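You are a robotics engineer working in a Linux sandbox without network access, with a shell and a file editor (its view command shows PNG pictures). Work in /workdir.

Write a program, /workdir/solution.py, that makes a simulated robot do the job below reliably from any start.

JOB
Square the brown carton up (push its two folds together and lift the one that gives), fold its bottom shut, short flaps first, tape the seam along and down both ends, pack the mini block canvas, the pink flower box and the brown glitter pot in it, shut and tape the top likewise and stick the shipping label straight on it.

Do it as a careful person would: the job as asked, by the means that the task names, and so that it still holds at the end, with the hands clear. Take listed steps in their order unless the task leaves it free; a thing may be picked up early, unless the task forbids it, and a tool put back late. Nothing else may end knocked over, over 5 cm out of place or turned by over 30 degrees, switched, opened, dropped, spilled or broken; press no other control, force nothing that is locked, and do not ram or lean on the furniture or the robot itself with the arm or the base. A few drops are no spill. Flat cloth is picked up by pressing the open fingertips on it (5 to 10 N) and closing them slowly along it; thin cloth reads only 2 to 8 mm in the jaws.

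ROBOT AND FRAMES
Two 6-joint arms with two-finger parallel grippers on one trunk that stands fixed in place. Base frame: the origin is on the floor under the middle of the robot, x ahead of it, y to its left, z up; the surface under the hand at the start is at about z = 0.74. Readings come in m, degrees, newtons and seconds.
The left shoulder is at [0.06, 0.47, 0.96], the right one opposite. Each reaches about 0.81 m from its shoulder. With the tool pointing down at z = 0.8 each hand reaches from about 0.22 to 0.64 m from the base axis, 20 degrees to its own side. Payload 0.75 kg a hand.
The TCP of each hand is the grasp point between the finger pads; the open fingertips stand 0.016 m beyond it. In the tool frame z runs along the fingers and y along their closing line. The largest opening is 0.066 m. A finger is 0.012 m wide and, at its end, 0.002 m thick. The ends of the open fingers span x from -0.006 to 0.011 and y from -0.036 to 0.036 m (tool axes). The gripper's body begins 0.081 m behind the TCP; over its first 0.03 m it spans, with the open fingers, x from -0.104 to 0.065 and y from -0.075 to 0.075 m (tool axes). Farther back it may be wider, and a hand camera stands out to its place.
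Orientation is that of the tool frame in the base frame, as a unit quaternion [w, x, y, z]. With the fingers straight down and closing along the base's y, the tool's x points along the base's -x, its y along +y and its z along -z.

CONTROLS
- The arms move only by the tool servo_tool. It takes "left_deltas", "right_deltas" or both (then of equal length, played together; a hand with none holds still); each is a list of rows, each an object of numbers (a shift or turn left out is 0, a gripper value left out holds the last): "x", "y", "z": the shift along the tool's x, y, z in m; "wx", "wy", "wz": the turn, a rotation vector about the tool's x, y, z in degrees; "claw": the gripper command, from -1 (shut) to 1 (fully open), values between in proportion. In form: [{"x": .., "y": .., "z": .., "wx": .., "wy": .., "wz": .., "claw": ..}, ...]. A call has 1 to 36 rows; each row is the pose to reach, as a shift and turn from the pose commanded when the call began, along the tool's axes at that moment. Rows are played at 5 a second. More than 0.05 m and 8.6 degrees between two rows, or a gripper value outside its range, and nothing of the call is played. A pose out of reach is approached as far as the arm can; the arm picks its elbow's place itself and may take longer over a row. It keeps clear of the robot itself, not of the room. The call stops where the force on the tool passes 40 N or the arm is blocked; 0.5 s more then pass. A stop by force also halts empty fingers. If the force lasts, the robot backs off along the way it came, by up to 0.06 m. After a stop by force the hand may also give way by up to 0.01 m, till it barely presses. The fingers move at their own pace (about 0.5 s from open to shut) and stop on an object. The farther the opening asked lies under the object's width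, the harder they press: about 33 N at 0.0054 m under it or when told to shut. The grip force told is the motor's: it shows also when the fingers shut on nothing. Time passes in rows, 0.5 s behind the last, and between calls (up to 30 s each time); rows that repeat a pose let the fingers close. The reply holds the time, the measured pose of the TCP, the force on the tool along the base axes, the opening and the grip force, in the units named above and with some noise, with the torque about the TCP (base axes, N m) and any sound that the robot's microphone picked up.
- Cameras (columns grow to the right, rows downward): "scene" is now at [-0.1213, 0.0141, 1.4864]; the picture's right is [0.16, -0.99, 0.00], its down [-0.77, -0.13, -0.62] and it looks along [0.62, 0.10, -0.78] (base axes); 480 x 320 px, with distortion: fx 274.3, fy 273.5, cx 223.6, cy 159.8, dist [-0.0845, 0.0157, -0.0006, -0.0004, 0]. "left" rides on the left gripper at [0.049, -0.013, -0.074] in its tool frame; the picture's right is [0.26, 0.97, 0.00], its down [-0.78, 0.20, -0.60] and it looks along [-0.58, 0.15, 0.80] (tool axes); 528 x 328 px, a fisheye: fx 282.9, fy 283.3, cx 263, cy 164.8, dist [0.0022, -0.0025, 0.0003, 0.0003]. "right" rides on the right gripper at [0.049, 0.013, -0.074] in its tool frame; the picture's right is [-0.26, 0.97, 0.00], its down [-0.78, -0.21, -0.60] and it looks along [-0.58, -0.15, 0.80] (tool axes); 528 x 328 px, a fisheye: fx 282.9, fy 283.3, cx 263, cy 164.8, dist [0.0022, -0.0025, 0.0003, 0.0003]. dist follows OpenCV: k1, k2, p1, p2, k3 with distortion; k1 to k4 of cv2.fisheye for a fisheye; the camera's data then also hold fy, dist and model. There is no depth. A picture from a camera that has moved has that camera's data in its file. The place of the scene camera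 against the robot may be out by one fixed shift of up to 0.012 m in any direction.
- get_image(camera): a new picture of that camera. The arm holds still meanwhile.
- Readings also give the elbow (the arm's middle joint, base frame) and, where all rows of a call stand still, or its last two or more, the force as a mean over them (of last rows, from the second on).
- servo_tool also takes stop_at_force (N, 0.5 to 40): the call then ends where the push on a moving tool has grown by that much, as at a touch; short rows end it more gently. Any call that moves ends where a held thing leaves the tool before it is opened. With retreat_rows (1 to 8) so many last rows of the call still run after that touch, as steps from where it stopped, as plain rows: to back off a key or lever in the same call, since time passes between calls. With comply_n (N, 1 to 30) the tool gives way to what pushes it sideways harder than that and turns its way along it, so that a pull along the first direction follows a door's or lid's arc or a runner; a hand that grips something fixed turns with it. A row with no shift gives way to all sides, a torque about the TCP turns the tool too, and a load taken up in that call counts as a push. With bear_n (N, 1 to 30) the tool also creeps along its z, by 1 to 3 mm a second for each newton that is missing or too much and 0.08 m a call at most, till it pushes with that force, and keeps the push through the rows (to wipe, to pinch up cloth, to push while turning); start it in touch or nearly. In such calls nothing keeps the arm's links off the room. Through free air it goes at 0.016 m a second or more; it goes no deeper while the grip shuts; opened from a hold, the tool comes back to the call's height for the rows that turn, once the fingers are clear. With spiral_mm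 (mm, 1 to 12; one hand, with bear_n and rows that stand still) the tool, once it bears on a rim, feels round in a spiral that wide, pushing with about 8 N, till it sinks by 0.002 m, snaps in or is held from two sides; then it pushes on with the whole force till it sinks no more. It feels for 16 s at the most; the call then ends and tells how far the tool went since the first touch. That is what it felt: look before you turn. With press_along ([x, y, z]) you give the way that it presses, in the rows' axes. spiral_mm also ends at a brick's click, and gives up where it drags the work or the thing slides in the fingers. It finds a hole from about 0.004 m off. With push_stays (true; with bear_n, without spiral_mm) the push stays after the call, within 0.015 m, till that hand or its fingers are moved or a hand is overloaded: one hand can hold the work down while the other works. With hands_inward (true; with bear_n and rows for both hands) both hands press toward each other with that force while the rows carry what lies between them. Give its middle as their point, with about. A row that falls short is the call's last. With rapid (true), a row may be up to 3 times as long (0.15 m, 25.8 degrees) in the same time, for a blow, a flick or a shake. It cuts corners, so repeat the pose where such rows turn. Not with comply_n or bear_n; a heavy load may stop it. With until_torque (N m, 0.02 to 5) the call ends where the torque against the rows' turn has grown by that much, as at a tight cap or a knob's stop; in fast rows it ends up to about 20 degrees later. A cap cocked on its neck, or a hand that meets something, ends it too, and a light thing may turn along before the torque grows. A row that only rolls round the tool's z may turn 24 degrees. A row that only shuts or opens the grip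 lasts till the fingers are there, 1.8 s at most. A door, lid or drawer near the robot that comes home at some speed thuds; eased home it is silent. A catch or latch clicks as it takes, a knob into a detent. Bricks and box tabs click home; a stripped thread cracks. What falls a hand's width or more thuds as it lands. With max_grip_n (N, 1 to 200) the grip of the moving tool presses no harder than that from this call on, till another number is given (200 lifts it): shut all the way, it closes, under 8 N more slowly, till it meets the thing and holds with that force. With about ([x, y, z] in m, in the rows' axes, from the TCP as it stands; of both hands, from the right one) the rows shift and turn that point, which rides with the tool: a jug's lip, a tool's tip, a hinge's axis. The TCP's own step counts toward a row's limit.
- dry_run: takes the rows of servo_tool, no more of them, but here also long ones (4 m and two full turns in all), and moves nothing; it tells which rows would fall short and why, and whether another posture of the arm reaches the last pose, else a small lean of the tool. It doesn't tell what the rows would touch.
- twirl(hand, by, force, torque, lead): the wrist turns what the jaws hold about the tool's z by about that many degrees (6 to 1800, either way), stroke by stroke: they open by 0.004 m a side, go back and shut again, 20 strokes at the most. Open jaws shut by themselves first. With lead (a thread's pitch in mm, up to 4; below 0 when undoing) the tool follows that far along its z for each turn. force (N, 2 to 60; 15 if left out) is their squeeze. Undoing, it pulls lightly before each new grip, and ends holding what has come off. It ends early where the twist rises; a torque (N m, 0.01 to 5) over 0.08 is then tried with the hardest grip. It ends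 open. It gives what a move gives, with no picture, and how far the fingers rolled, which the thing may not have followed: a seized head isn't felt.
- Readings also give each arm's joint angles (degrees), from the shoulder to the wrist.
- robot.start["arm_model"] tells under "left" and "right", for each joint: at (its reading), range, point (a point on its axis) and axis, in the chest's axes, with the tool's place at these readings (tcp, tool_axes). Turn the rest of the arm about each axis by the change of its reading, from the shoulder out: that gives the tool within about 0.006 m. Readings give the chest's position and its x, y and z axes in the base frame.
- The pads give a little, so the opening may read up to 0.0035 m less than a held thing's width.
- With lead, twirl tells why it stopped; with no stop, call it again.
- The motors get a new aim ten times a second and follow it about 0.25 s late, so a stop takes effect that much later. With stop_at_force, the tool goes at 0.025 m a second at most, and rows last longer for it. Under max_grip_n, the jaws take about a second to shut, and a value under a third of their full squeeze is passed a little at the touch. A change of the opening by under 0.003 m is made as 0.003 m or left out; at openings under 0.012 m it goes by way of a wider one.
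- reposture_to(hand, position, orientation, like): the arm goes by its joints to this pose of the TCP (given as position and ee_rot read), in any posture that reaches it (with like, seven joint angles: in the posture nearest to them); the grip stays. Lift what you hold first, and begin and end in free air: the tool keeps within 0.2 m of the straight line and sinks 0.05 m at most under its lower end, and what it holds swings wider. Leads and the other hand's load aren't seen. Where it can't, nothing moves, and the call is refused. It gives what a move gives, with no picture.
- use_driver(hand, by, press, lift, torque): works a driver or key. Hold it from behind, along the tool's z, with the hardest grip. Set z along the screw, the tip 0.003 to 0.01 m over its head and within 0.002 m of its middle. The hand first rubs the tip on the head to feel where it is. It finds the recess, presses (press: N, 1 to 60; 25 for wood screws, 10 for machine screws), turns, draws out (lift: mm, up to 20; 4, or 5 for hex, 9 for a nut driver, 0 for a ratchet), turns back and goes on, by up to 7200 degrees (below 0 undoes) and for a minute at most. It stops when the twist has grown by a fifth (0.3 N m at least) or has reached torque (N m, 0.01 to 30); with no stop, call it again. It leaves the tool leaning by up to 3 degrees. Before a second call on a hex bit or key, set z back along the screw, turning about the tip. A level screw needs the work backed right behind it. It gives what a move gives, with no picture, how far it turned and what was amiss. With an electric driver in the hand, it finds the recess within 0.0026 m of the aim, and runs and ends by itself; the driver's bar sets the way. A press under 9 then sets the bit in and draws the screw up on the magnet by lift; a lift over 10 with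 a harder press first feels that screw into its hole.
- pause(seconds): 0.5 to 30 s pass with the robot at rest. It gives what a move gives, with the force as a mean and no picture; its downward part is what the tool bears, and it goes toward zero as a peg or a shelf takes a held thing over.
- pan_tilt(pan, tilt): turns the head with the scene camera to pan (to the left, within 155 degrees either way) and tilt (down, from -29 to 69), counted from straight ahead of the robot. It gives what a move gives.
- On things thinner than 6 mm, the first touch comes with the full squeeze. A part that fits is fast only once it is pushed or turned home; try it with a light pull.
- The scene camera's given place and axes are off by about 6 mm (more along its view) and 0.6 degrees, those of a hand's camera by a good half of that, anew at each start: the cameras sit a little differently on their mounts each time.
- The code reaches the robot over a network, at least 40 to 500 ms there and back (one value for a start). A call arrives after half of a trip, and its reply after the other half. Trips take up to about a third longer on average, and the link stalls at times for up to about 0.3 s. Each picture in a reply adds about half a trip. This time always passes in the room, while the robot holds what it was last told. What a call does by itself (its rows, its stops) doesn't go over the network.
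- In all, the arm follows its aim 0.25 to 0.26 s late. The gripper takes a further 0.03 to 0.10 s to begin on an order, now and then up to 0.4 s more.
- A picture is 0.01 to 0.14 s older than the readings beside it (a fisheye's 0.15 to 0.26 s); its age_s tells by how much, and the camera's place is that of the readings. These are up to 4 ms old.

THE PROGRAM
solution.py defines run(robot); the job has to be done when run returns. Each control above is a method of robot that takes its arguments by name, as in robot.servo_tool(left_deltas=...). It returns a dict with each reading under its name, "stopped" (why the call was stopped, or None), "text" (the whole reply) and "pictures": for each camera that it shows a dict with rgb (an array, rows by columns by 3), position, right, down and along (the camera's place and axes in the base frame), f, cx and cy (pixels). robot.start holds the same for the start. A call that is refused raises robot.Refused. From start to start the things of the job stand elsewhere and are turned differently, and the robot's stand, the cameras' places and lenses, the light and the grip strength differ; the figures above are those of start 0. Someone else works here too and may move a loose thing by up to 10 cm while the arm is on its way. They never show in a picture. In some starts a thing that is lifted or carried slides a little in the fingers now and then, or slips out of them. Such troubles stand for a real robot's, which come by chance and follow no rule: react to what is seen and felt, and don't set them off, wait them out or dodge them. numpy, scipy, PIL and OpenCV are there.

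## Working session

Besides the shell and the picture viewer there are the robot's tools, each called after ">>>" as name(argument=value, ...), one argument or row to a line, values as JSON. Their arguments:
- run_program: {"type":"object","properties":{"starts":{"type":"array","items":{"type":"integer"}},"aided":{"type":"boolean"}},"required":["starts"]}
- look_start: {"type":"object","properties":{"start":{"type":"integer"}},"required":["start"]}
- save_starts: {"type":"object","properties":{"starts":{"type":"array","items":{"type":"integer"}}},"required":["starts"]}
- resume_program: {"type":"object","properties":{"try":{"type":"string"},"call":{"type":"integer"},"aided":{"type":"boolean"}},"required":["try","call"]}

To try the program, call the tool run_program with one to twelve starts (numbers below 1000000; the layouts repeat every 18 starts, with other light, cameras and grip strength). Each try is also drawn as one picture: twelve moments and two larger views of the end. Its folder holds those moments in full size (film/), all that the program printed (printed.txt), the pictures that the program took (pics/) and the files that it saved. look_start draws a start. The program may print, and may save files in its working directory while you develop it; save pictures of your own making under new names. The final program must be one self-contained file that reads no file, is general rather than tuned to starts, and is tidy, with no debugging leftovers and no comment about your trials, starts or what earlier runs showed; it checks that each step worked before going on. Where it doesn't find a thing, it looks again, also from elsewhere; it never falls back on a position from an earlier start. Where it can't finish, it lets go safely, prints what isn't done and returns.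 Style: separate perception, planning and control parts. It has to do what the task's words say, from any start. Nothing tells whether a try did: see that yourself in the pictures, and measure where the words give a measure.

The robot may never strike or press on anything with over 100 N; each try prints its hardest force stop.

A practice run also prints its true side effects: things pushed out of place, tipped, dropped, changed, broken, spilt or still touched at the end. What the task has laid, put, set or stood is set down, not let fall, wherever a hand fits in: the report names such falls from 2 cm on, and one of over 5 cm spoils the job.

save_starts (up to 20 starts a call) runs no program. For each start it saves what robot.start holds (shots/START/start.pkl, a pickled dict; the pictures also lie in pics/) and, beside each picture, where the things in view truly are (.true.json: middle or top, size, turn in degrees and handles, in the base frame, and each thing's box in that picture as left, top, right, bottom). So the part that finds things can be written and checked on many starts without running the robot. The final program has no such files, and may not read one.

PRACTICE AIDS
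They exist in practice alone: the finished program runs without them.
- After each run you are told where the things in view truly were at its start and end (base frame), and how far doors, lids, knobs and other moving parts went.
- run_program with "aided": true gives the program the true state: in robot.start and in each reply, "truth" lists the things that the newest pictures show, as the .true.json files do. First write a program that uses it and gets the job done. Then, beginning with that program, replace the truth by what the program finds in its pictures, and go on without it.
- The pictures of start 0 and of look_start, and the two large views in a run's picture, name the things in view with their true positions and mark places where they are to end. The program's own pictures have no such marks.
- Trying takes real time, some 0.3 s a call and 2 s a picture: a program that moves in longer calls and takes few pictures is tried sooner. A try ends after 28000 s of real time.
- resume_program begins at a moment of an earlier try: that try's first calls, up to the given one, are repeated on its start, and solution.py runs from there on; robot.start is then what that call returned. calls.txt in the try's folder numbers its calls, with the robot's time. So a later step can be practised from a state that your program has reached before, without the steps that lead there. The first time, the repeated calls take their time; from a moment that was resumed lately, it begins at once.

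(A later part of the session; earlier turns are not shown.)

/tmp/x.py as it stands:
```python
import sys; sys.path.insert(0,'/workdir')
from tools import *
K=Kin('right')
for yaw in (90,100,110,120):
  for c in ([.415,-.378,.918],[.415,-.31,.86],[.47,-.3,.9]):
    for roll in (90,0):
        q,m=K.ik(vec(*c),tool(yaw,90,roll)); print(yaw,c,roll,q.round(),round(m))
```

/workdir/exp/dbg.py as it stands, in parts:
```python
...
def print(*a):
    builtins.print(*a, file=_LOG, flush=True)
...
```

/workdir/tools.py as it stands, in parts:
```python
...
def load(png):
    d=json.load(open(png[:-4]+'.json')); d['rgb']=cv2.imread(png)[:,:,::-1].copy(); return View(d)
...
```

```bash
cd /workdir && cat src/sight.py
```

```text
# ======================================================================================
# Perception
# ======================================================================================

def ramp(values, low, high):
    return np.clip((values - low) / (high - low), 0, 1)


def sample(image, uv, outside=None):
    border = dict(borderMode=cv2.BORDER_REPLICATE) if outside is None else dict(borderValue=outside)
    return cv2.remap(image, uv[..., 0].astype(np.float32), uv[..., 1].astype(np.float32), cv2.INTER_LINEAR, **border)


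def level_grid(centre, half, cell):
    """Points of a level square; rows run along x and columns along y."""
    steps = np.arange(-round(half / cell), round(half / cell) + 1) * cell
    return centre + steps[:, None, None] * X + steps[None, :, None] * Y


def table_colour(views):
    """The colour that a camera gives to the grey table."""
    ground = level_grid(vec(0.48, -0.17, TABLE), 0.36, 0.005)[36:-36]
    logs = np.log(np.vstack([sample(v.rgb, v.project(ground), 0).reshape(-1, 3) for v in views]) + 1.0)
    logs = logs[(logs.min(1) > math.log(60)) & (logs.max(1) < math.log(235))]
    warmth = logs[:, 0] - logs[:, 2]
    counts, edges = np.histogram(warmth, 40, (-0.8, 1.2))
    counts = np.convolve(counts, [1, 2, 1], "same")
    peaks = [k for k in range(1, 39) if counts[k] >= max(counts[k - 1], counts[k + 1], 0.3 * counts.max())]
    return np.exp(np.median(logs[np.abs(warmth - edges[peaks[0]] - 0.025) < 0.1], axis=0))


class Shot:
    """A picture freed of its colour cast, and how far each pixel looks like one thing or another."""

    GREY = 140.0

    def __init__(self, view, table):
        self.view = view
        self.rgb = cv2.GaussianBlur(view.rgb.astype(np.float32), (0, 0), 0.6) * (self.GREY / table).astype(np.float32)
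        logs = np.log(self.rgb + 6)
        self.light = logs.mean(2) - math.log(self.GREY + 6)
        self.warmth = logs[..., 0] - logs[..., 2]
        self.redness = logs[..., 0] - logs[..., 1]
        black = (self.rgb.max(2) < 78) & (np.abs(self.warmth) < 0.38) & (np.abs(self.redness) < 0.22)
        size = 9 if view.fisheye else 3
        black = cv2.morphologyEx(black.astype(np.uint8), cv2.MORPH_OPEN, np.ones((size, size), np.uint8))
        self.known = 1 - cv2.dilate(black, np.ones((3, 3), np.uint8)).astype(np.float32)

    def like(self, colour):
        """How far each pixel has a colour, from 0 to 1."""
        light, warmth, redness = self.light, self.warmth, self.redness
        if colour == "card":
            return ramp(warmth, 0.25, 0.45) * ramp(redness, 0.6, 0.45)
        if colour == "teal":
            return np.maximum(ramp(warmth, -0.08, -0.22) * ramp(redness, -0.05, -0.2), 0.5 * ramp(redness - 0.6 * warmth, 0.02, 0.08))
        if colour == "pink":
            pink = ramp(redness - 0.4 * warmth, 0.01, 0.05) * ramp(warmth, 0.55, 0.4) * ramp(warmth, -0.05, 0.03)
            return np.maximum(pink, ramp(light, 0.2, 0.35) * (1.0 if self.view.fisheye else 0.5))
        if colour == "orange":
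            return ramp(redness - 0.35 * warmth, 0.04, 0.1) * ramp(warmth, 0.45, 0.65) * ramp(redness, 0.7, 0.55)
        if colour == "red":
            return ramp(redness - 0.5 * warmth, 0.1, 0.3) * ramp(redness, 0.3, 0.5)
        if colour == "board":
            return cv2.morphologyEx(ramp(light, 0.15, 0.3), cv2.MORPH_CLOSE, np.ones((21, 21), np.uint8))
        return ramp(light, -0.5, 0.3) if self.view.fisheye else ramp(light, 0.1, 0.35)

    def unmasked(self):
        """The same shot with its black parts, mostly the robot's own, taken as seen."""
        shot = copy.copy(self)
        shot.known = np.ones_like(self.known)
        return shot


def hulls(view, solids):
    """For each convex solid the indices, among all their vertices, of its outline as the camera sees it."""
    c = (np.vstack(solids) - view.p) @ view.R
    flat = (c[:, :2] / np.maximum(c[:, 2:], 0.01)).astype(np.float32)
    starts = np.cumsum([0] + [len(solid) for solid in solids])
    return [a + cv2.convexHull(flat[a:b], returnPoints=False)[:, 0] for a, b in zip(starts, starts[1:])], flat


def outline(view, solids):
    """Samples of the joint outline of convex solids, as weights of their vertices; and the same a little farther on."""
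    rings, flat = hulls(view, solids)
    first, second = np.concatenate(rings), np.concatenate([np.roll(ring, -1) for ring in rings])
    uv = view.project(np.vstack(solids))
    counts = np.clip(np.round(np.linalg.norm(uv[second] - uv[first], axis=1) / (8 if view.fisheye else 3)), 0, 60).astype(int)
    counts[(counts == 0) & (np.arange(len(counts)) % 2 == 0)] = 1
    edge = np.repeat(np.arange(len(counts)), counts)
    t = np.concatenate([(np.arange(n) + 0.5) / n for n in counts if n])
    mix = np.eye(len(flat))[first[edge]] * (1 - t[:, None]) + np.eye(len(flat))[second[edge]] * t[:, None]
    step = (np.eye(len(flat))[second[edge]] - np.eye(len(flat))[first[edge]]) * 0.01
    c = (mix @ np.vstack(solids) - view.p) @ view.R
    beyond = c[:, :2] / np.maximum(c[:, 2:], 0.01) + unit(flat[second] - flat[first])[edge][:, ::-1] * (1, -1) * 3 / view.f[0]
    free = c[:, 2] > 0.03
    for ring in rings:
        side, to = flat[np.roll(ring, -1)] - flat[ring], beyond[:, None] - flat[ring]
        free &= (side[:, 0] * to[..., 1] - side[:, 1] * to[..., 0]).min(1) < 0
    return mix[free], (mix + step)[free]


def profiles(view, points, ahead, reach):
    """Pixels of points on an edge, the edge's outward normals, and offsets along these with their pixels."""
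    uv = view.project(points)
    normal = unit(view.project(ahead) - uv)[:, ::-1] * (1, -1)
    offsets = np.arange(-reach - 3, reach + 3.01, 0.5)
    return uv, normal, offsets, uv[:, None] + normal[:, None] * offsets[:, None]


def peak_of(scores, offsets):
    """Where each row of scores is highest, between its samples."""
    k = np.clip(scores.argmax(1), 1, scores.shape[1] - 2)
    a, b, c = (scores[np.arange(len(k)), k + d] for d in (-1, 0, 1))
    return offsets[k] + np.clip((c - a) / (4 * np.maximum(2 * b - a - c, 1e-6)), -0.5, 0.5)


def along_edge(image, grid, normal):
    tangent = normal[:, None, ::-1] * (-1, 1)
    return sum(sample(image, grid + tangent * k) for k in (-1.5, 0, 1.5)) / 3


def watch_outline(shot, likeness, model, place=None):
    """An observer of the outline of the solids model(x), as seen from the view place(x)."""
    place = place or (lambda x: shot.view)

    def observe(x, reach):
        view, solids = place(x), model(x)
        mix, ahead = outline(view, solids)
        if not len(mix):
            return lambda x: np.zeros(0)
        uv, normal, offsets, grid = profiles(view, mix @ np.vstack(solids), ahead @ np.vstack(solids), reach)
        box = np.ones((1, 6), np.float32) / 6
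        like = cv2.filter2D(along_edge(likeness, grid, normal), -1, box, anchor=(0, 0))
        clear = cv2.erode(sample(shot.known, grid, 0), np.ones((1, 11), np.uint8))[:, 6:-6] > 0.5
        score = (like[:, :-12] - like[:, 7:-5]) * clear * (1 - 0.4 * (offsets[6:-6] / reach) ** 2)
        rough = offsets[6:-6][score.argmax(1)]
        colours = along_edge(shot.rgb, grid, normal)
        change = np.linalg.norm(colours[:, 2:] - colours[:, :-2], axis=2)
        found = peak_of(change * ramp(np.abs(offsets[1:-1] - rough[:, None]), 3.0, 1.5), offsets[1:-1])
        ok = score.max(1) > 0.3
        target, normal, mix = (uv + normal * found[:, None])[ok], normal[ok], mix[ok]
        return lambda x: ((place(x).project(mix @ np.vstack(model(x))) - target) * normal).sum(1)
    return observe


def watch_creases(shot, model, place):
    """An observer of the thin dark lines model(x) on card."""
    t = np.linspace(0.05, 0.95, 18)[:, None, None]

    def points(x, more=0.0):
        lines = model(x)
        return (lines[:, 0] + (lines[:, 1] - lines[:, 0]) * (t + more)).reshape(-1, 3)

    def observe(x, reach):
        uv, normal, offsets, grid = profiles(place(x), points(x), points(x, 0.01), reach + 1)
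        light, card = along_edge(shot.light, grid, normal), sample(shot.like("card") * shot.known, grid, 0)
        even = (np.minimum(card[:, 16:], card[:, :-16]) > 0.8) & (np.abs(light[:, 16:] - light[:, :-16]) < 0.12)
        score = ((light[:, 16:] + light[:, :-16]) / 2 - light[:, 8:-8]) * even
        ok = (score.max(1) > 0.03) & (reach < 20)
        target = uv + normal * peak_of(score, offsets[8:-8])[:, None]
        return lambda x: ((place(x).project(points(x)) - target) * normal).sum(1)[ok]
    return observe


def adjust(observers, spread, reaches):
    """The parameters, about zero with this spread, that suit the observers best; and the errors left, in pixels."""
    spread = np.asarray(spread, float)
    x = np.zeros(len(spread))
    for reach in reaches:
        measures = [observe(x, reach) for observe in observers]

        def errors(x):
            return np.concatenate([measure(x) for measure in measures])

        r = errors(x)
        J = np.column_stack([(errors(x + dx) - r) / 1e-3 for dx in np.diag(spread) * 1e-3])
        step, scale = np.zeros(len(x)), max(0.6, reach / 5)
        for _ in range(8):
            w = 1 / (scale ** 2 + (r + J @ step) ** 2) / 8
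            step = -np.linalg.solve(J.T @ (J * w[:, None]) + np.eye(len(x)), J.T @ (w * r) + x / spread)
        x = x + step * spread
    return x, np.abs(errors(x))


def search(shot, thing, span, turns, ring=0.016):
    """The thing, shifted by up to span and turned by one of turns, where it fits best; and how well, at most 1."""
    view, best = shot.view, (thing, -1.0)
    centre = np.vstack(thing.solids()).mean(0)
    cell = 0.004 if span > 0.05 or thing.colour == "card" else 0.002

    def cast(solid):
        return view.p + (solid - view.p) * ((centre[2] - view.p[2]) / np.minimum(solid[:, 2:] - view.p[2], -0.02))

    shadows = [[cast(solid) - centre for solid in thing.nudged((0, 0, turn)).solids()] for turn in turns]
    n = math.ceil((min(0.6, max(np.abs(solid).max() for solids in shadows for solid in solids)) + ring) / cell)
    m = round(span / cell)
    signed = sample((2 * shot.like(thing.colour) - 1) * shot.known, view.project(level_grid(centre, (n + m) * cell, cell)), 0)
    kernel = cv2.getStructuringElement(cv2.MORPH_ELLIPSE, (2 * round(ring / cell) + 1,) * 2)
    for turn, solids in zip(turns, shadows):
        mask = np.zeros((2 * n + 1, 2 * n + 1), np.uint8)
        for solid in solids:
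            cv2.fillConvexPoly(mask, cv2.convexHull(np.round((solid[:, 1::-1] / cell + n) * 16).astype(np.int32)), 1, shift=4)
        around = cv2.dilate(mask, kernel) - mask
        template = (0.6 * mask / mask.sum() - 0.4 * around / max(1, around.sum())).astype(np.float32)
        _, score, _, (j, i) = cv2.minMaxLoc(cv2.matchTemplate(signed.astype(np.float32), template, cv2.TM_CCORR))
        if score > best[1]:
            best = thing.nudged(((i - m) * cell, (j - m) * cell, turn)), score
    return best


def locate(shot, thing, span, turn):
    """The thing as a shot shows it, within span and turn of where it was thought to be; and how well it fits."""
    if isinstance(thing, Label):
        shot = shot.unmasked()
    if isinstance(thing, Item) and thing.round:
        turn = 0
    if span > 0.04:
        thing, _ = search(shot, thing, span, np.linspace(-turn, turn, 2 * math.ceil(turn / 8) + 1))
        span, turn = 0.02, min(turn, 8)
    thing, score = search(shot, thing, span, np.linspace(-turn, turn, 2 * math.ceil(turn / 3) + 1))
    observer = watch_outline(shot, shot.like(thing.colour), lambda x: thing.nudged(x).solids())
    spread = (0.01, 0.01, 4, 8) if isinstance(thing, Carton) and thing.up == "back" else (0.01, 0.01, 4)
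    x, _ = adjust([observer], spread, (8, 5, 3) if shot.view.fisheye else (4, 3, 2))
    return thing.nudged(x), score


def silhouette(view, solids):
    mask = np.zeros(view.rgb.shape[:2], np.int16)
    for solid in solids:
        cv2.fillConvexPoly(mask, cv2.convexHull(np.round(view.project(solid) * 16).astype(np.int32)), 1, shift=4)
    return mask


def favours(shot, thing, rival):
    """How far a shot shows a thing rather than its rival, from -1 to 1, judged by where the two differ."""
    weights = (silhouette(shot.view, thing.solids()) - silhouette(shot.view, rival.solids())) * shot.known
    return (weights * (2 * shot.like(thing.colour) - 1)).sum() / (np.abs(weights).sum() + 20)


def gun_slip(shot, hand, slip):
    """How the gun has slipped in a hand with this pose: arguments for Gun.held, which were slip before."""
    def gun(slip, shift=ZERO):
        return Gun.held(*slip).placed(hand.p + shift, hand.R)

    for rival in itertools.product(np.arange(0, 0.045, 0.008), (0, 10, 20, 30), [slip[2]]):
        if favours(shot, gun(rival), gun(slip)) > 0.35:
            slip = vec(*rival)
    observer = watch_outline(shot, shot.like("red"), lambda x: gun(slip + x[:3], x[3:]).solids())
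    return slip + adjust([observer], (0.01, 1.5, 3, 0.002, 0.002, 0.002), (6, 4, 3, 2))[0][:3]


def taped(shot, points, across):
    """For each of the points on the carton, whether it is more orange than the card on both sides of it."""
    def warmth(offsets):
        return np.median(sample(shot.warmth, shot.view.project(points[:, None] + np.outer(offsets, across))), axis=1)

    side = np.linspace(0.042, 0.06, 5)
    return warmth(np.linspace(-0.012, 0.012, 7)) - (warmth(side) + warmth(-side)) / 2


def area_inside(shot, carton, colour):
    """How much of a level just above the open carton's floor shows a colour, in square metres."""
    cell = 0.002
    grid = np.array([[carton.at(s, n, 0.035 - LID) for n in np.arange(-0.075, 0.075, cell)] for s in np.arange(-0.1, 0.1, cell)])
    return sample(shot.like(colour) * shot.known, shot.view.project(grid), 0).sum() * cell ** 2


def watch_fingers(shots, place):
    """An observer of the open fingertips, which are the one thing that is dark in all of a hand's shots."""
    finger = np.array([(x, y, 0.016) for x in (0.0084, -0.0013) for y in (0.033, 0.035)]
                      + [(x, y, -0.012) for x, wide in ((0.0144, 0.0455), (-0.0112, 0.0475)) for y in (0.0356, wide)])
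    view = copy.copy(shots[0].view)
    view.rgb = np.sort([shot.view.rgb for shot in shots], axis=0)[-2]
    shot = Shot(view, np.full(3, Shot.GREY)).unmasked()
    return watch_outline(shot, ramp(shot.light, -0.4, -0.8), lambda x: [finger, finger * (1, -1, 1)], place)


def calibrate(flat, scene, shots):
    """Finds how the arms' joints and the cameras are off, from pictures of the flat carton.

    Returns the arms as they truly are, the error of the scene camera, and the share of the edges that fit.
    """
    def watch(shot, place):
        return [watch_outline(shot, shot.like("card"), lambda x: flat.nudged(x).solids(), place),
                watch_creases(shot, lambda x: flat.nudged(x).creases(), place)]

    def arm(hand, x):
        return Arm(hand, x[9:24] if hand == "left" else x[24:])

    def placing(method, hand):
        return lambda x: method(arm(hand, x))

    observers = watch(scene, lambda x: scene.view.moved(x[3:9]))
    spread = [0.02, 0.02, 2] + [0.008] * 3 + [0.012] * 3
    for hand in HANDS:
        observers += [watch_fingers(shots[hand], placing(shots[hand][0].view.in_hand, hand))] * 3
        for shot in shots[hand]:
            observers += watch(shot, placing(shot.view.on_arm, hand))
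        spread += [1.5] * 3 + [4] * 3 + [0.003] * 6 + [0.006] * 3
    x, errors = adjust(observers, spread, (45, 36, 28, 20, 14, 9, 6, 4, 3, 3, 2))
    return {hand: arm(hand, x) for hand in HANDS}, x[3:9], np.mean(errors < 1)
```

```bash
cd /workdir && cat dev/dbg.py dev/x.py dev/x2.py; ls; cat t_plan.py | head -60
```

```text
import pickle, builtins, time, traceback, base64, zlib
np.set_printoptions(precision=3, suppress=True, linewidth=220)
_LOG = open("log.txt", "w")
def log(*a):
    builtins.print(*a, file=_LOG, flush=True)
class Rec:
    """wraps the robot, records all replies"""
    def __init__(self, robot):
        self.r = robot; self.start = robot.start; self.Refused = robot.Refused
        self.f = open("rec.pkl", "wb"); self.n = 0; self.T = {t['name']: t for t in robot.start.get('truth') or []}; self.last={}
        pickle.dump(("start", {}, robot.start), self.f)
    def __getattr__(self, name):
        fn = getattr(self.r, name)
        def call(**k):
            out = fn(**k); self.n += 1
            if name=='get_image': self.last={t['name']: t for t in out.get('truth') or []}
            self.T.update({t['name']: t for t in out.get('truth') or []})
            o = dict(out)
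            if name != 'get_image': o.pop('pictures', None)
            pickle.dump((name, {a: v for a, v in k.items() if 'deltas' not in a}, o), self.f); self.f.flush()
            if out.get('stopped') or 'out of reach' in out['text']: log('   !! call', self.n, 'STOP', (out.get('stopped') or 'short')[:110])
            return out
        return call
    def note(self, *a):
        pickle.dump(("note", {}, a), self.f); self.f.flush()
def st(b, tag="", hands=HANDS):
    s = f"   [{tag}] t={b.now['time']:.0f} n={b.robot.n}"
    for h in hands:
        p, R = b.where(h)[:2]; a = b.aim(h)
        s += f" | {h[0]} {p} e{np.round((p-a[0])*1000)} r{angle_between(R,a[1]):.1f} F{np.round(b.now[h+'_ft_force'])} g{b.gap(h)}"
    log(s, b.heard)
LOCAL={'':(0,-.08175,0),' back wall':(0,.08175,0),' left wall':(.11175,0,0),' right wall':(-.11175,0,0)}
PIV={}
for e,u in (('bottom',-1),('top',1)):
    PIV.update({f' front {e} flap':(0,-.08175,u*.0555),f' back {e} flap':(0,.08175,u*.0555),f' left {e} flap':(.11175,0,u*.052),f' right {e} flap':(-.11175,0,u*.052)})
def truebox(T):
    A,B=[],[]; s=''
    for n,t in sorted(T.items()):
        k=n.replace('brown carton','')
        if k in LOCAL: A.append(LOCAL[k]); B.append(t['centre'])
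        if k in PIV and 'pivot' in t: A.append(PIV[k]); B.append(t['pivot'])
        if 'now' in t and abs(t['now'])>6: s+=f" {''.join(w[0] if w!='bottom' else 'B' for w in k.split())}={t['now']:.0f}"
    if len(A)<3: return None,None,s
    A,B=np.array(A),np.array(B)
    M=Rotation.align_vectors(B-B.mean(0),A-A.mean(0))[0].as_matrix()
    return B.mean(0)-M@A.mean(0),M,s
def against(T,name,a):
    t=T.get({GUN:'red tape gun',LEAFLET:'carton leaflet'}.get(name,name)); s=''
    if isinstance(a,Carton):
        c,M,s=truebox(T)
        if c is None: return s
        yaw=bearing(M[:,0]); s=f' tilt{angle_between(rot(Z,wrap(a.yaw-yaw))@M,a.axes):.0f}'+s
    elif not t: return ''
    elif isinstance(a,Flat): c,yaw=np.array(t['centre'])+.08*heading(t['yaw']),t['yaw']+180; c[2]=TABLE
    else:
        c,yaw=np.array(t['centre']),t['yaw']+(0 if name==GUN else 90)
        if name in ITEMS: c[2]=t['foot_top_z'][0]
        if name==LEAFLET: c=at_height(c-heading(yaw)*.0965,TABLE)
    return f" err{np.round((a.p-c)*1000)} {0 if getattr(a,'round',0) else wrap(a.yaw-yaw,180):.0f}"+s
_locate=locate
def locate(shot,thing,*a,**k):
    out=_locate(shot,thing,*a,**k); locate.last=(thing,out,shot.view.fisheye); return out
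_best_hug=best_hug
def best_hug(pl,c,up):
    t0=time.time(); v,a=_best_hug(pl,c,up); log('   hug',round(v,2),a[0].p[:2],round(a[0].yaw),a[1:],f'{time.time()-t0:.0f}s'); return v,a
_taped=taped
def taped(*a):
    v=_taped(*a); log('   tape',np.round(v*100).astype(int)); return v
_area=area_inside
def area_inside(sh,c,col):
    log('   inside',{k:round(_area(sh,c,k)*1e4) for k in('teal','pink','orange')}); return _area(sh,c,col)
class Dev(Job):
    loud=False
    def spot(self,name,shot,*a,**k):
        out=super().spot(name,shot,*a,**k); old,(t,sc),fe=locate.last; self.bot.robot.note('spot',name,type(old).__name__,tuple(old),tuple(t),sc)
        log(f"   see n={self.bot.robot.n} {name[-6:]}{'*' if fe else ''} {t.p[:2]} {t.yaw:.0f} s{sc:.2f}"+against(self.bot.robot.last,name,t)+('' if out else ' MISS'))
        return out
    def true_held(self):
        P=self.bot.where('right'); g=self.bot.robot.last.get('red tape gun')
        if not g: return None
        c=P.R.T@(g['centre']-P.p); d=P.R.T@(np.array(g['centre'])-g['handles'][0])
        return Gun(c,tool(0,math.degrees(math.atan2(d[2],-d[0]))).T)
    def look_at_gun(self):
        ok=super().look_at_gun(); a=self.true_held()
        if a: self.bot.robot.note('held',tuple(a),tuple(self.bot.where('right'))[:2])
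        log('   gun slip',np.round(self.slip*(1000,1,1)),a and f"true lean {math.degrees(math.atan2(a.R[2,0],-a.R[0,0]))-35:.0f} {np.round((a.R.T@a.p+Gun.GRIP)*1000)}"); return ok
    def sure(self,a,b):
        v=super().sure(a,b); log(f'   sure {v:.2f}',truebox(self.bot.robot.last)[2]); return v
    def recognise(self,*c):
        super().recognise(*c); t=self.carton; log(f"   recognised n={self.bot.robot.n} {getattr(t,'up','flat')} {t.p[:2]} {t.yaw:.0f} a{getattr(t,'angle',0):.0f}"+against(self.bot.robot.last,CARTON,t))
    def recover(self):
        import sys; e=sys.exc_info()[1]; log(f'TROUBLE n={self.bot.robot.n} t={self.bot.now["time"]:.0f}',e); print('trouble:',e); super().recover(); log(f'   recovered n={self.bot.robot.n}')
    def roll(self,places,*a):
        h=super().roll(places,*a); P=self.bot.where('right'); c=self.carton; r=P.p+P.R@Gun.held(*self.slip).at(Gun.ROLLER)-c.at(0,0,LID)
        log('   roll',np.round(places[-1],3),'->',np.round(vec(r@c.along,r@np.cross(c.along,Z),r[2])*1000),np.round(self.bot.now['right_ft_force']),h.replace('heard: ',' ')); return h
    def follow(self,plan,**k):
        for i,l in enumerate(plan):
            super().follow([l],**k)
            if self.loud: st(self.bot,f'leg{i}',list(l.ways))
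    def choose(self,options,make,ignore=()):
        options=list(options)
        t0=time.time(); v,a=self.planner.best(options,make,ignore); log('   choose',round(v,2),[x.p[:2].tolist()+[round(x.yaw)] if hasattr(x,'yaw') else x for x in a],f'{time.time()-t0:.0f}s')
        return super().choose([(0,*a)],make,ignore)
    def peek(self,tag='',cam='scene'):
        self.bot.picture(cam); c,M,s=truebox(self.bot.robot.last); log('   peek',tag,c,s)
    def save(self,tag):
        d={k:v for k,v in vars(self).items() if k not in('bot','planner') and not callable(v)}
        def enc(v): return {k:enc(x) for k,x in v.items()} if isinstance(v,dict) else [enc(x) for x in v] if isinstance(v,list) else ('@',type(v).__name__,tuple(v)) if hasattr(v,'_fields') else v
        pickle.dump(dict(n=self.bot.robot.n+BASE,vars=enc(d),obst=list(self.planner.things),arms={h:np.r_[a.offset,a.shoulder-Arm(h).shoulder,a.mount] for h,a in self.bot.arms.items()}),open(f'state_{tag}.pkl','wb'))
    def restore(self,blob):
        S=pickle.loads(zlib.decompress(base64.b64decode(blob)))
        def dec(v): return {k:dec(x) for k,x in v.items()} if isinstance(v,dict) else [dec(x) for x in v] if isinstance(v,list) else globals()[v[1]](*v[2]) if isinstance(v,tuple) and v and isinstance(v[0],str) and v[0]=='@' else v
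        vars(self).update(dec(S['vars'])); self.bot.arms.update({h:Arm(h,e) for h,e in S['arms'].items()})
        for n,t in self.things.items():
            if n in S['obst']: self.note(n,t)
    def do(self,*names):
        for n in names:
            n,*arg=n.split(':'); tag=n+''.join('_'+a.split()[-1] for a in arg); tag+='2'*(tag in self.save.__func__.__dict__); self.save.__func__.__dict__[tag]=1
            self.save(tag); log(f"== {tag} t={self.bot.now['time']:.0f} n={self.bot.robot.n}")
            try: self.attempt(getattr(self,n),*arg)
            except Trouble as e: log('GAVE UP',e); print('GAVE UP',n,e); return
            except Exception: log(traceback.format_exc()); print('CRASH',n); return
        self.save('end'); log(f"== end t={self.bot.now['time']:.0f} n={self.bot.robot.n}")
BASE=0; BLOB=None
def start(robot):
    j=Dev(Rec(robot))
    if BLOB: j.restore(BLOB)
    return j
ALL=['look_round','square','turn_up:bottom','fold_short_flaps','fold_long_flaps','tape','turn_up:top']+['pack:'+n for n in ITEMS]+['fold_short_flaps','fold_long_flaps','tape','take_label','stick_label']
def tp(j,tag=''):
    j.bot.picture('scene'); T=j.bot.robot.T; c,M,s=truebox(j.bot.robot.last); g=T['red tape gun']; P=j.bot.where('right')
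    G=Gun.held(*j.slip).placed(P.p,P.R); d=np.array(g['centre'])-g['handles'][0]; d0=G.R@vec(.087,.0184,0)
    R=rot(unit(np.cross(d0,d)),math.degrees(math.acos(min(1,unit(d0)@unit(d)))))@G.R
    r=np.array(g['centre'])+R@Gun.ROLLER-c; a=M[:,0]
    log('   TP',tag,'box',np.round(c*1000),f'yaw{bearing(a):.1f} up{np.round(M[:2,2]*57)} roller',np.round(vec(r@a,r@np.cross(a,Z),r[2]-LID)*1000),f'tilt{math.degrees(math.asin(-R[2,0])):.0f} |d|{np.linalg.norm(d)*1000:.0f}',' '.join(w for w in s.split() if 'tf' in w),j.bot.listen())
def sq(j,tag=''):
    j.bot.picture('scene'); T=j.bot.robot.last; g=T.get('brown carton') or {}; a=[T[k]['now'] if 'back' not in k else 180-T[k]['now'] for k in ('brown carton left wall','brown carton right wall','brown carton back wall') if k in T]
    o=''
    for h in HANDS:
        P=j.bot.where(h); gp=j.bot.gap(h); sd=SIDE[h]
        o+=f" | {h[0]} front{np.round((P.p+P.R@vec(.002,-sd*(gp/2+.002),.014))*1000)} F{np.round(j.bot.now[h+'_ft_force'])}"
    w=T.get('brown carton back wall')
    log('  SQ',tag,'root',g.get('centre'),g.get('yaw'),'back',w and w['centre'],'a',a[:1],o)
def slow(j,plan,every=2,tag=''):
    for k,l in enumerate(plan):
        n=max(map(len,l.ways.values()))
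        for i in range(0,n,every):
            Job.follow(j,[Leg({h:P[i:i+every] for h,P in l.ways.items()},dict(l.pace,hold=0))],lenient=True); j.bot.picture('scene'); c,M,s=truebox(j.bot.robot.last)
            log(f'  {tag}{k}.{i}',None if c is None else f'{np.round(c*1000)} y{bearing(M[:,0]):.0f} up{np.round(M[:2,2]*57)}',s,*[f"|{h[0]} e{np.round((j.bot.where(h).p-j.bot.aim(h).p)*1000)}" for h in l.ways])
def run(robot):
    j=start(robot); j.do(*ALL)
def run(robot):
    j=start(robot); j.find(CARTON)
    slow(j,folding_long(j.carton)[1:3])
__pycache__
an1.py
an2.py
an3.py
an4.py
an5.py
an6.py
build.sh
calib_design.py
data.py
dev
exp
fe.py
fitc.py
fitj.py
last.sh
lay.py
lg.sh
mk.sh
mont.py
old
pics
r3.py
r4.py
r5.py
r6.py
reach.py
reach2.py
res.sh
runs
sheet.py
shots
show.sh
sim.py
solution.py
src
start0
t.sh
t_cal.py
t_cal2.py
t_cal3.py
t_cal4.py
t_cal5.py
t_dim.py
t_fing.py
t_gun.py
t_gun2.py
t_hug.py
t_map.py
t_plan.py
t_plan2.py
t_plan3.py
t_plan4.py
t_plan5.py
t_see.py
t_see2.py
t_see3.py
tools.py
tt.py
v
from t_see import *
def world(s):
    T=truths(s); 
    for r in glob.glob(f'runs/07[12]_start{s}'): T={**pics(r)[1],**T}
    T.setdefault('red tape gun',dict(centre=[T['brown carton']['centre'][0]+.04,T['brown carton']['centre'][1]-.41,.769],yaw=10))
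    T.setdefault('carton leaflet',dict(centre=[.72,-.18,0],yaw=-90))
    W={n:truething(T,n) for n in NAMES}
    for n in Item.SIZES: W[n]=W[n]._replace(p=at_height(W[n].p,TABLE))
    pl=Planner({h:Arm(h) for h in HANDS})
    for n,t in W.items(): pl.things[n]=t.blocks()
    return W,pl
from tt import truths
def why(pl,plan,ignore):
    o=''
    for h,P in joined(plan).items():
        t=pl.track(h,P); c={n:pl.clearance(h,t.joints[::2],.02,[m for m in pl.things if m!=n]) for n in pl.things if n not in ignore}; n=min(c,key=c.get)
        o+=f' {h[0]} m{t.margin:3.0f} c{c[n]*1000:3.0f} {n[-6:]:6s}'
    return o
if __name__=='__main__':
  for s in range(18):
    W,pl=world(s); f=W['brown carton']; t0=time.time(); ig=('table','brown carton')
    v,a=pl.best([(abs(sp)*2,f,sp,vec(.40,-.06,0),90) for sp in(0,-.02,.02,-.035,.035)],squaring,ig)
    print(s,f.p[:2].round(2),round(f.yaw),round(v,1),a[1],why(pl,squaring(*a),ig),round(time.time()-t0,1))
```

```bash
cd /workdir && awk '/^== fold_short/{p=1} /^== tape/{p=0} p' runs/092_start1/log.txt | cut -c1-150 | head -30; grep -v see runs/093_start1/log.txt | cut -c1-140 | sed 's/  */ /g' | head -14; python3 - <<'P'
import pickle,numpy as np
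f=open('runs/092_start1/rec.pkl','rb'); n=0
S=pickle.load(open('runs/092_start1/state_fold_long_flaps.pkl','rb'))['n']
while True:
    try: name,k,o=pickle.load(f)
    except EOFError: break
    if name in('start','note'): continue
    n+=1
    if S<n<S+10 and name=='servo_tool': print(n,o['time'],o['left_position'],o['left_ft_force'],o['right_position'],o['right_ft_force'],o['stopped'])
P
```

```text
== fold_short_flaps t=258 n=153
   see n=154 carton [ 0.387 -0.181] 104 s0.86 err[ 3. -1. -1.] -0 tilt0 bw=89 lw=91 rw=91
   see n=155 carton [ 0.387 -0.181] 104 s0.86 err[ 2. -1. -1.] -0 tilt0 bw=89 lw=91 rw=91
   see n=158 carton [ 0.387 -0.181] 104 s0.84 err[ 2. -0. -1.] -0 tilt0 bw=89 lw=91 rw=91
   see n=165 carton [ 0.387 -0.178] 104 s0.85 err[ 4. -1. -1.] -0 tilt0 bw=91 lBf=76 lw=89 rBf=75 rw=89
   see n=167 carton [ 0.387 -0.178] 104 s0.83 err[ 4. -1. -1.] -0 tilt0 bw=91 lBf=76 lw=89 rBf=75 rw=89
   !! call 170 STOP stopped in row 7 (right hand): the held thing left the tool; the commanded pose is now the measured one
   !! call 172 STOP stopped in row 3 (right hand): the held thing left the tool; the commanded pose is now the measured one
   see n=175 carton [ 0.385 -0.185] 105 s0.84 err[ 4. -1. -1.] 0 tilt0 bw=92 lBf=76 lw=88 rBf=98 rw=88
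   see n=177 carton [ 0.385 -0.185] 105 s0.81 err[ 5. -1. -1.] 0 tilt0 bw=92 lBf=76 lw=88 rBf=98 rw=88
   !! call 181 STOP stopped in row 8 (right hand): the held thing left the tool; the commanded pose is now the measured one
== fold_long_flaps t=317 n=183
   see n=184 carton [ 0.385 -0.181] 105 s0.80 err[ 5. -1. -1.] -0 tilt0 bw=92 lBf=98 lw=88 rBf=98 rw=88
   see n=187 carton [ 0.384 -0.183] 105 s0.64 err[ 5. -3. -1.] 1 tilt0 bw=92 lBf=98 lw=88 rBf=98 rw=88
   see n=194 carton [ 0.449 -0.155] 108 s0.73 err[ 8. -1. -1.] -2 tilt0 bBf=34 lBf=97 lw=88 rBf=98 rw=88
   sure 0.30  bBf=34 lBf=97 lw=88 rBf=98 rw=88
 0.0 [ 379. -180. 876.] y105 up[-0. -0.] bw=92 lBf=98 lw=88 rBf=98 |l e[-2. -1. -5.] |r e[-3. 1. 1.]
 1.0 [ 379. -180. 876.] y108 up[-0. 0.] bw=92 fBf=6 lBf=98 lw=88 rBf=98 |l e[ 7. 4. -1.] |r e[-4. 1. 1.]
 1.2 [ 382. -179. 876.] y110 up[-0. -0.] bBf=14 bw=92 fBf=14 lBf=98 lw=88 rBf=98 |l e[ 6. 5. -1.] |r e[-5. 1. 0.]
 1.4 [ 382. -178. 877.] y110 up[ 0. -0.] bBf=26 bw=92 fBf=25 lBf=98 lw=88 rBf=98 |l e[ 4. 6. -2.] |r e[-5. 1. 0.]
 1.6 [ 377. -178. 877.] y108 up[ 0. -0.] bBf=35 bw=90 fBf=36 lBf=97 lw=90 rBf=98 |l e[ 4. 5. -2.] |r e[-6. 2. -2.]
 1.8 [ 375. -178. 876.] y107 up[0. 0.] bBf=42 bw=89 fBf=46 lBf=97 lw=91 rBf=98 |l e[6. 7. 1.] |r e[-8. 2. -3.]
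 1.10 [ 377. -177. 876.] y107 up[0. 0.] bBf=57 bw=89 fBf=55 lBf=97 lw=91 rBf=98 |l e[7. 8. 0.] |r e[-9. 2. -3.]
 1.12 [ 379. -176. 876.] y106 up[-0. -0.] bBf=68 bw=89 fBf=66 lBf=97 lw=91 |l e[9. 8. 1.] |r e[-8. 2. -3.]
 1.14 [ 385. -175. 876.] y107 up[-0. -0.] bBf=91 btf=9 bw=89 fBf=74 lBf=97 lw=91 |l e[-8. -1. -9.] |r e[-4. 2. 0.]
 1.16 [ 384. -176. 876.] y107 up[-0. -0.] bBf=91 btf=9 bw=89 fBf=87 lBf=97 lw=91 |l e[-4. -2. 2.] |r e[-4. 2. -1.]
185 321.0 [0.463, -0.024, 1.0393] [-11.2, 8.3, -2.0] [0.3715, -0.0969, 1.0564] [-5.3, -6.3, -2.3] None
186 323.7 [0.4631, -0.024, 1.0394] [-11.3, 8.6, -1.0] [0.249, -0.1876, 1.0594] [1.8, 8.2, 2.2] None
188 325.5 [0.4745, -0.1135, 0.9981] [-15.1, 15.7, -2.3] [0.2615, -0.1873, 1.0005] [-1.5, 0.7, 3.6] None
189 330.5 [0.3771, -0.1427, 0.9378] [0.0, -2.2, 9.0] [0.349, -0.1665, 0.9438] [-0.3, 1.2, 3.4] None
190 332.5 [0.4248, -0.1275, 0.9904] [-11.9, 14.4, -0.9] [0.315, -0.173, 0.9948] [5.6, 8.8, -2.1] None
191 334.3 [0.4316, -0.0714, 1.072] [10.9, -11.3, -1.0] [0.2926, -0.2826, 1.0731] [2.5, 5.2, 1.6] None
192 337.5 [0.2957, 0.3014, 0.9975] [6.1, -5.6, 1.1] [0.2926, -0.2829, 1.0731] [3.7, 6.2, 2.3] None
```

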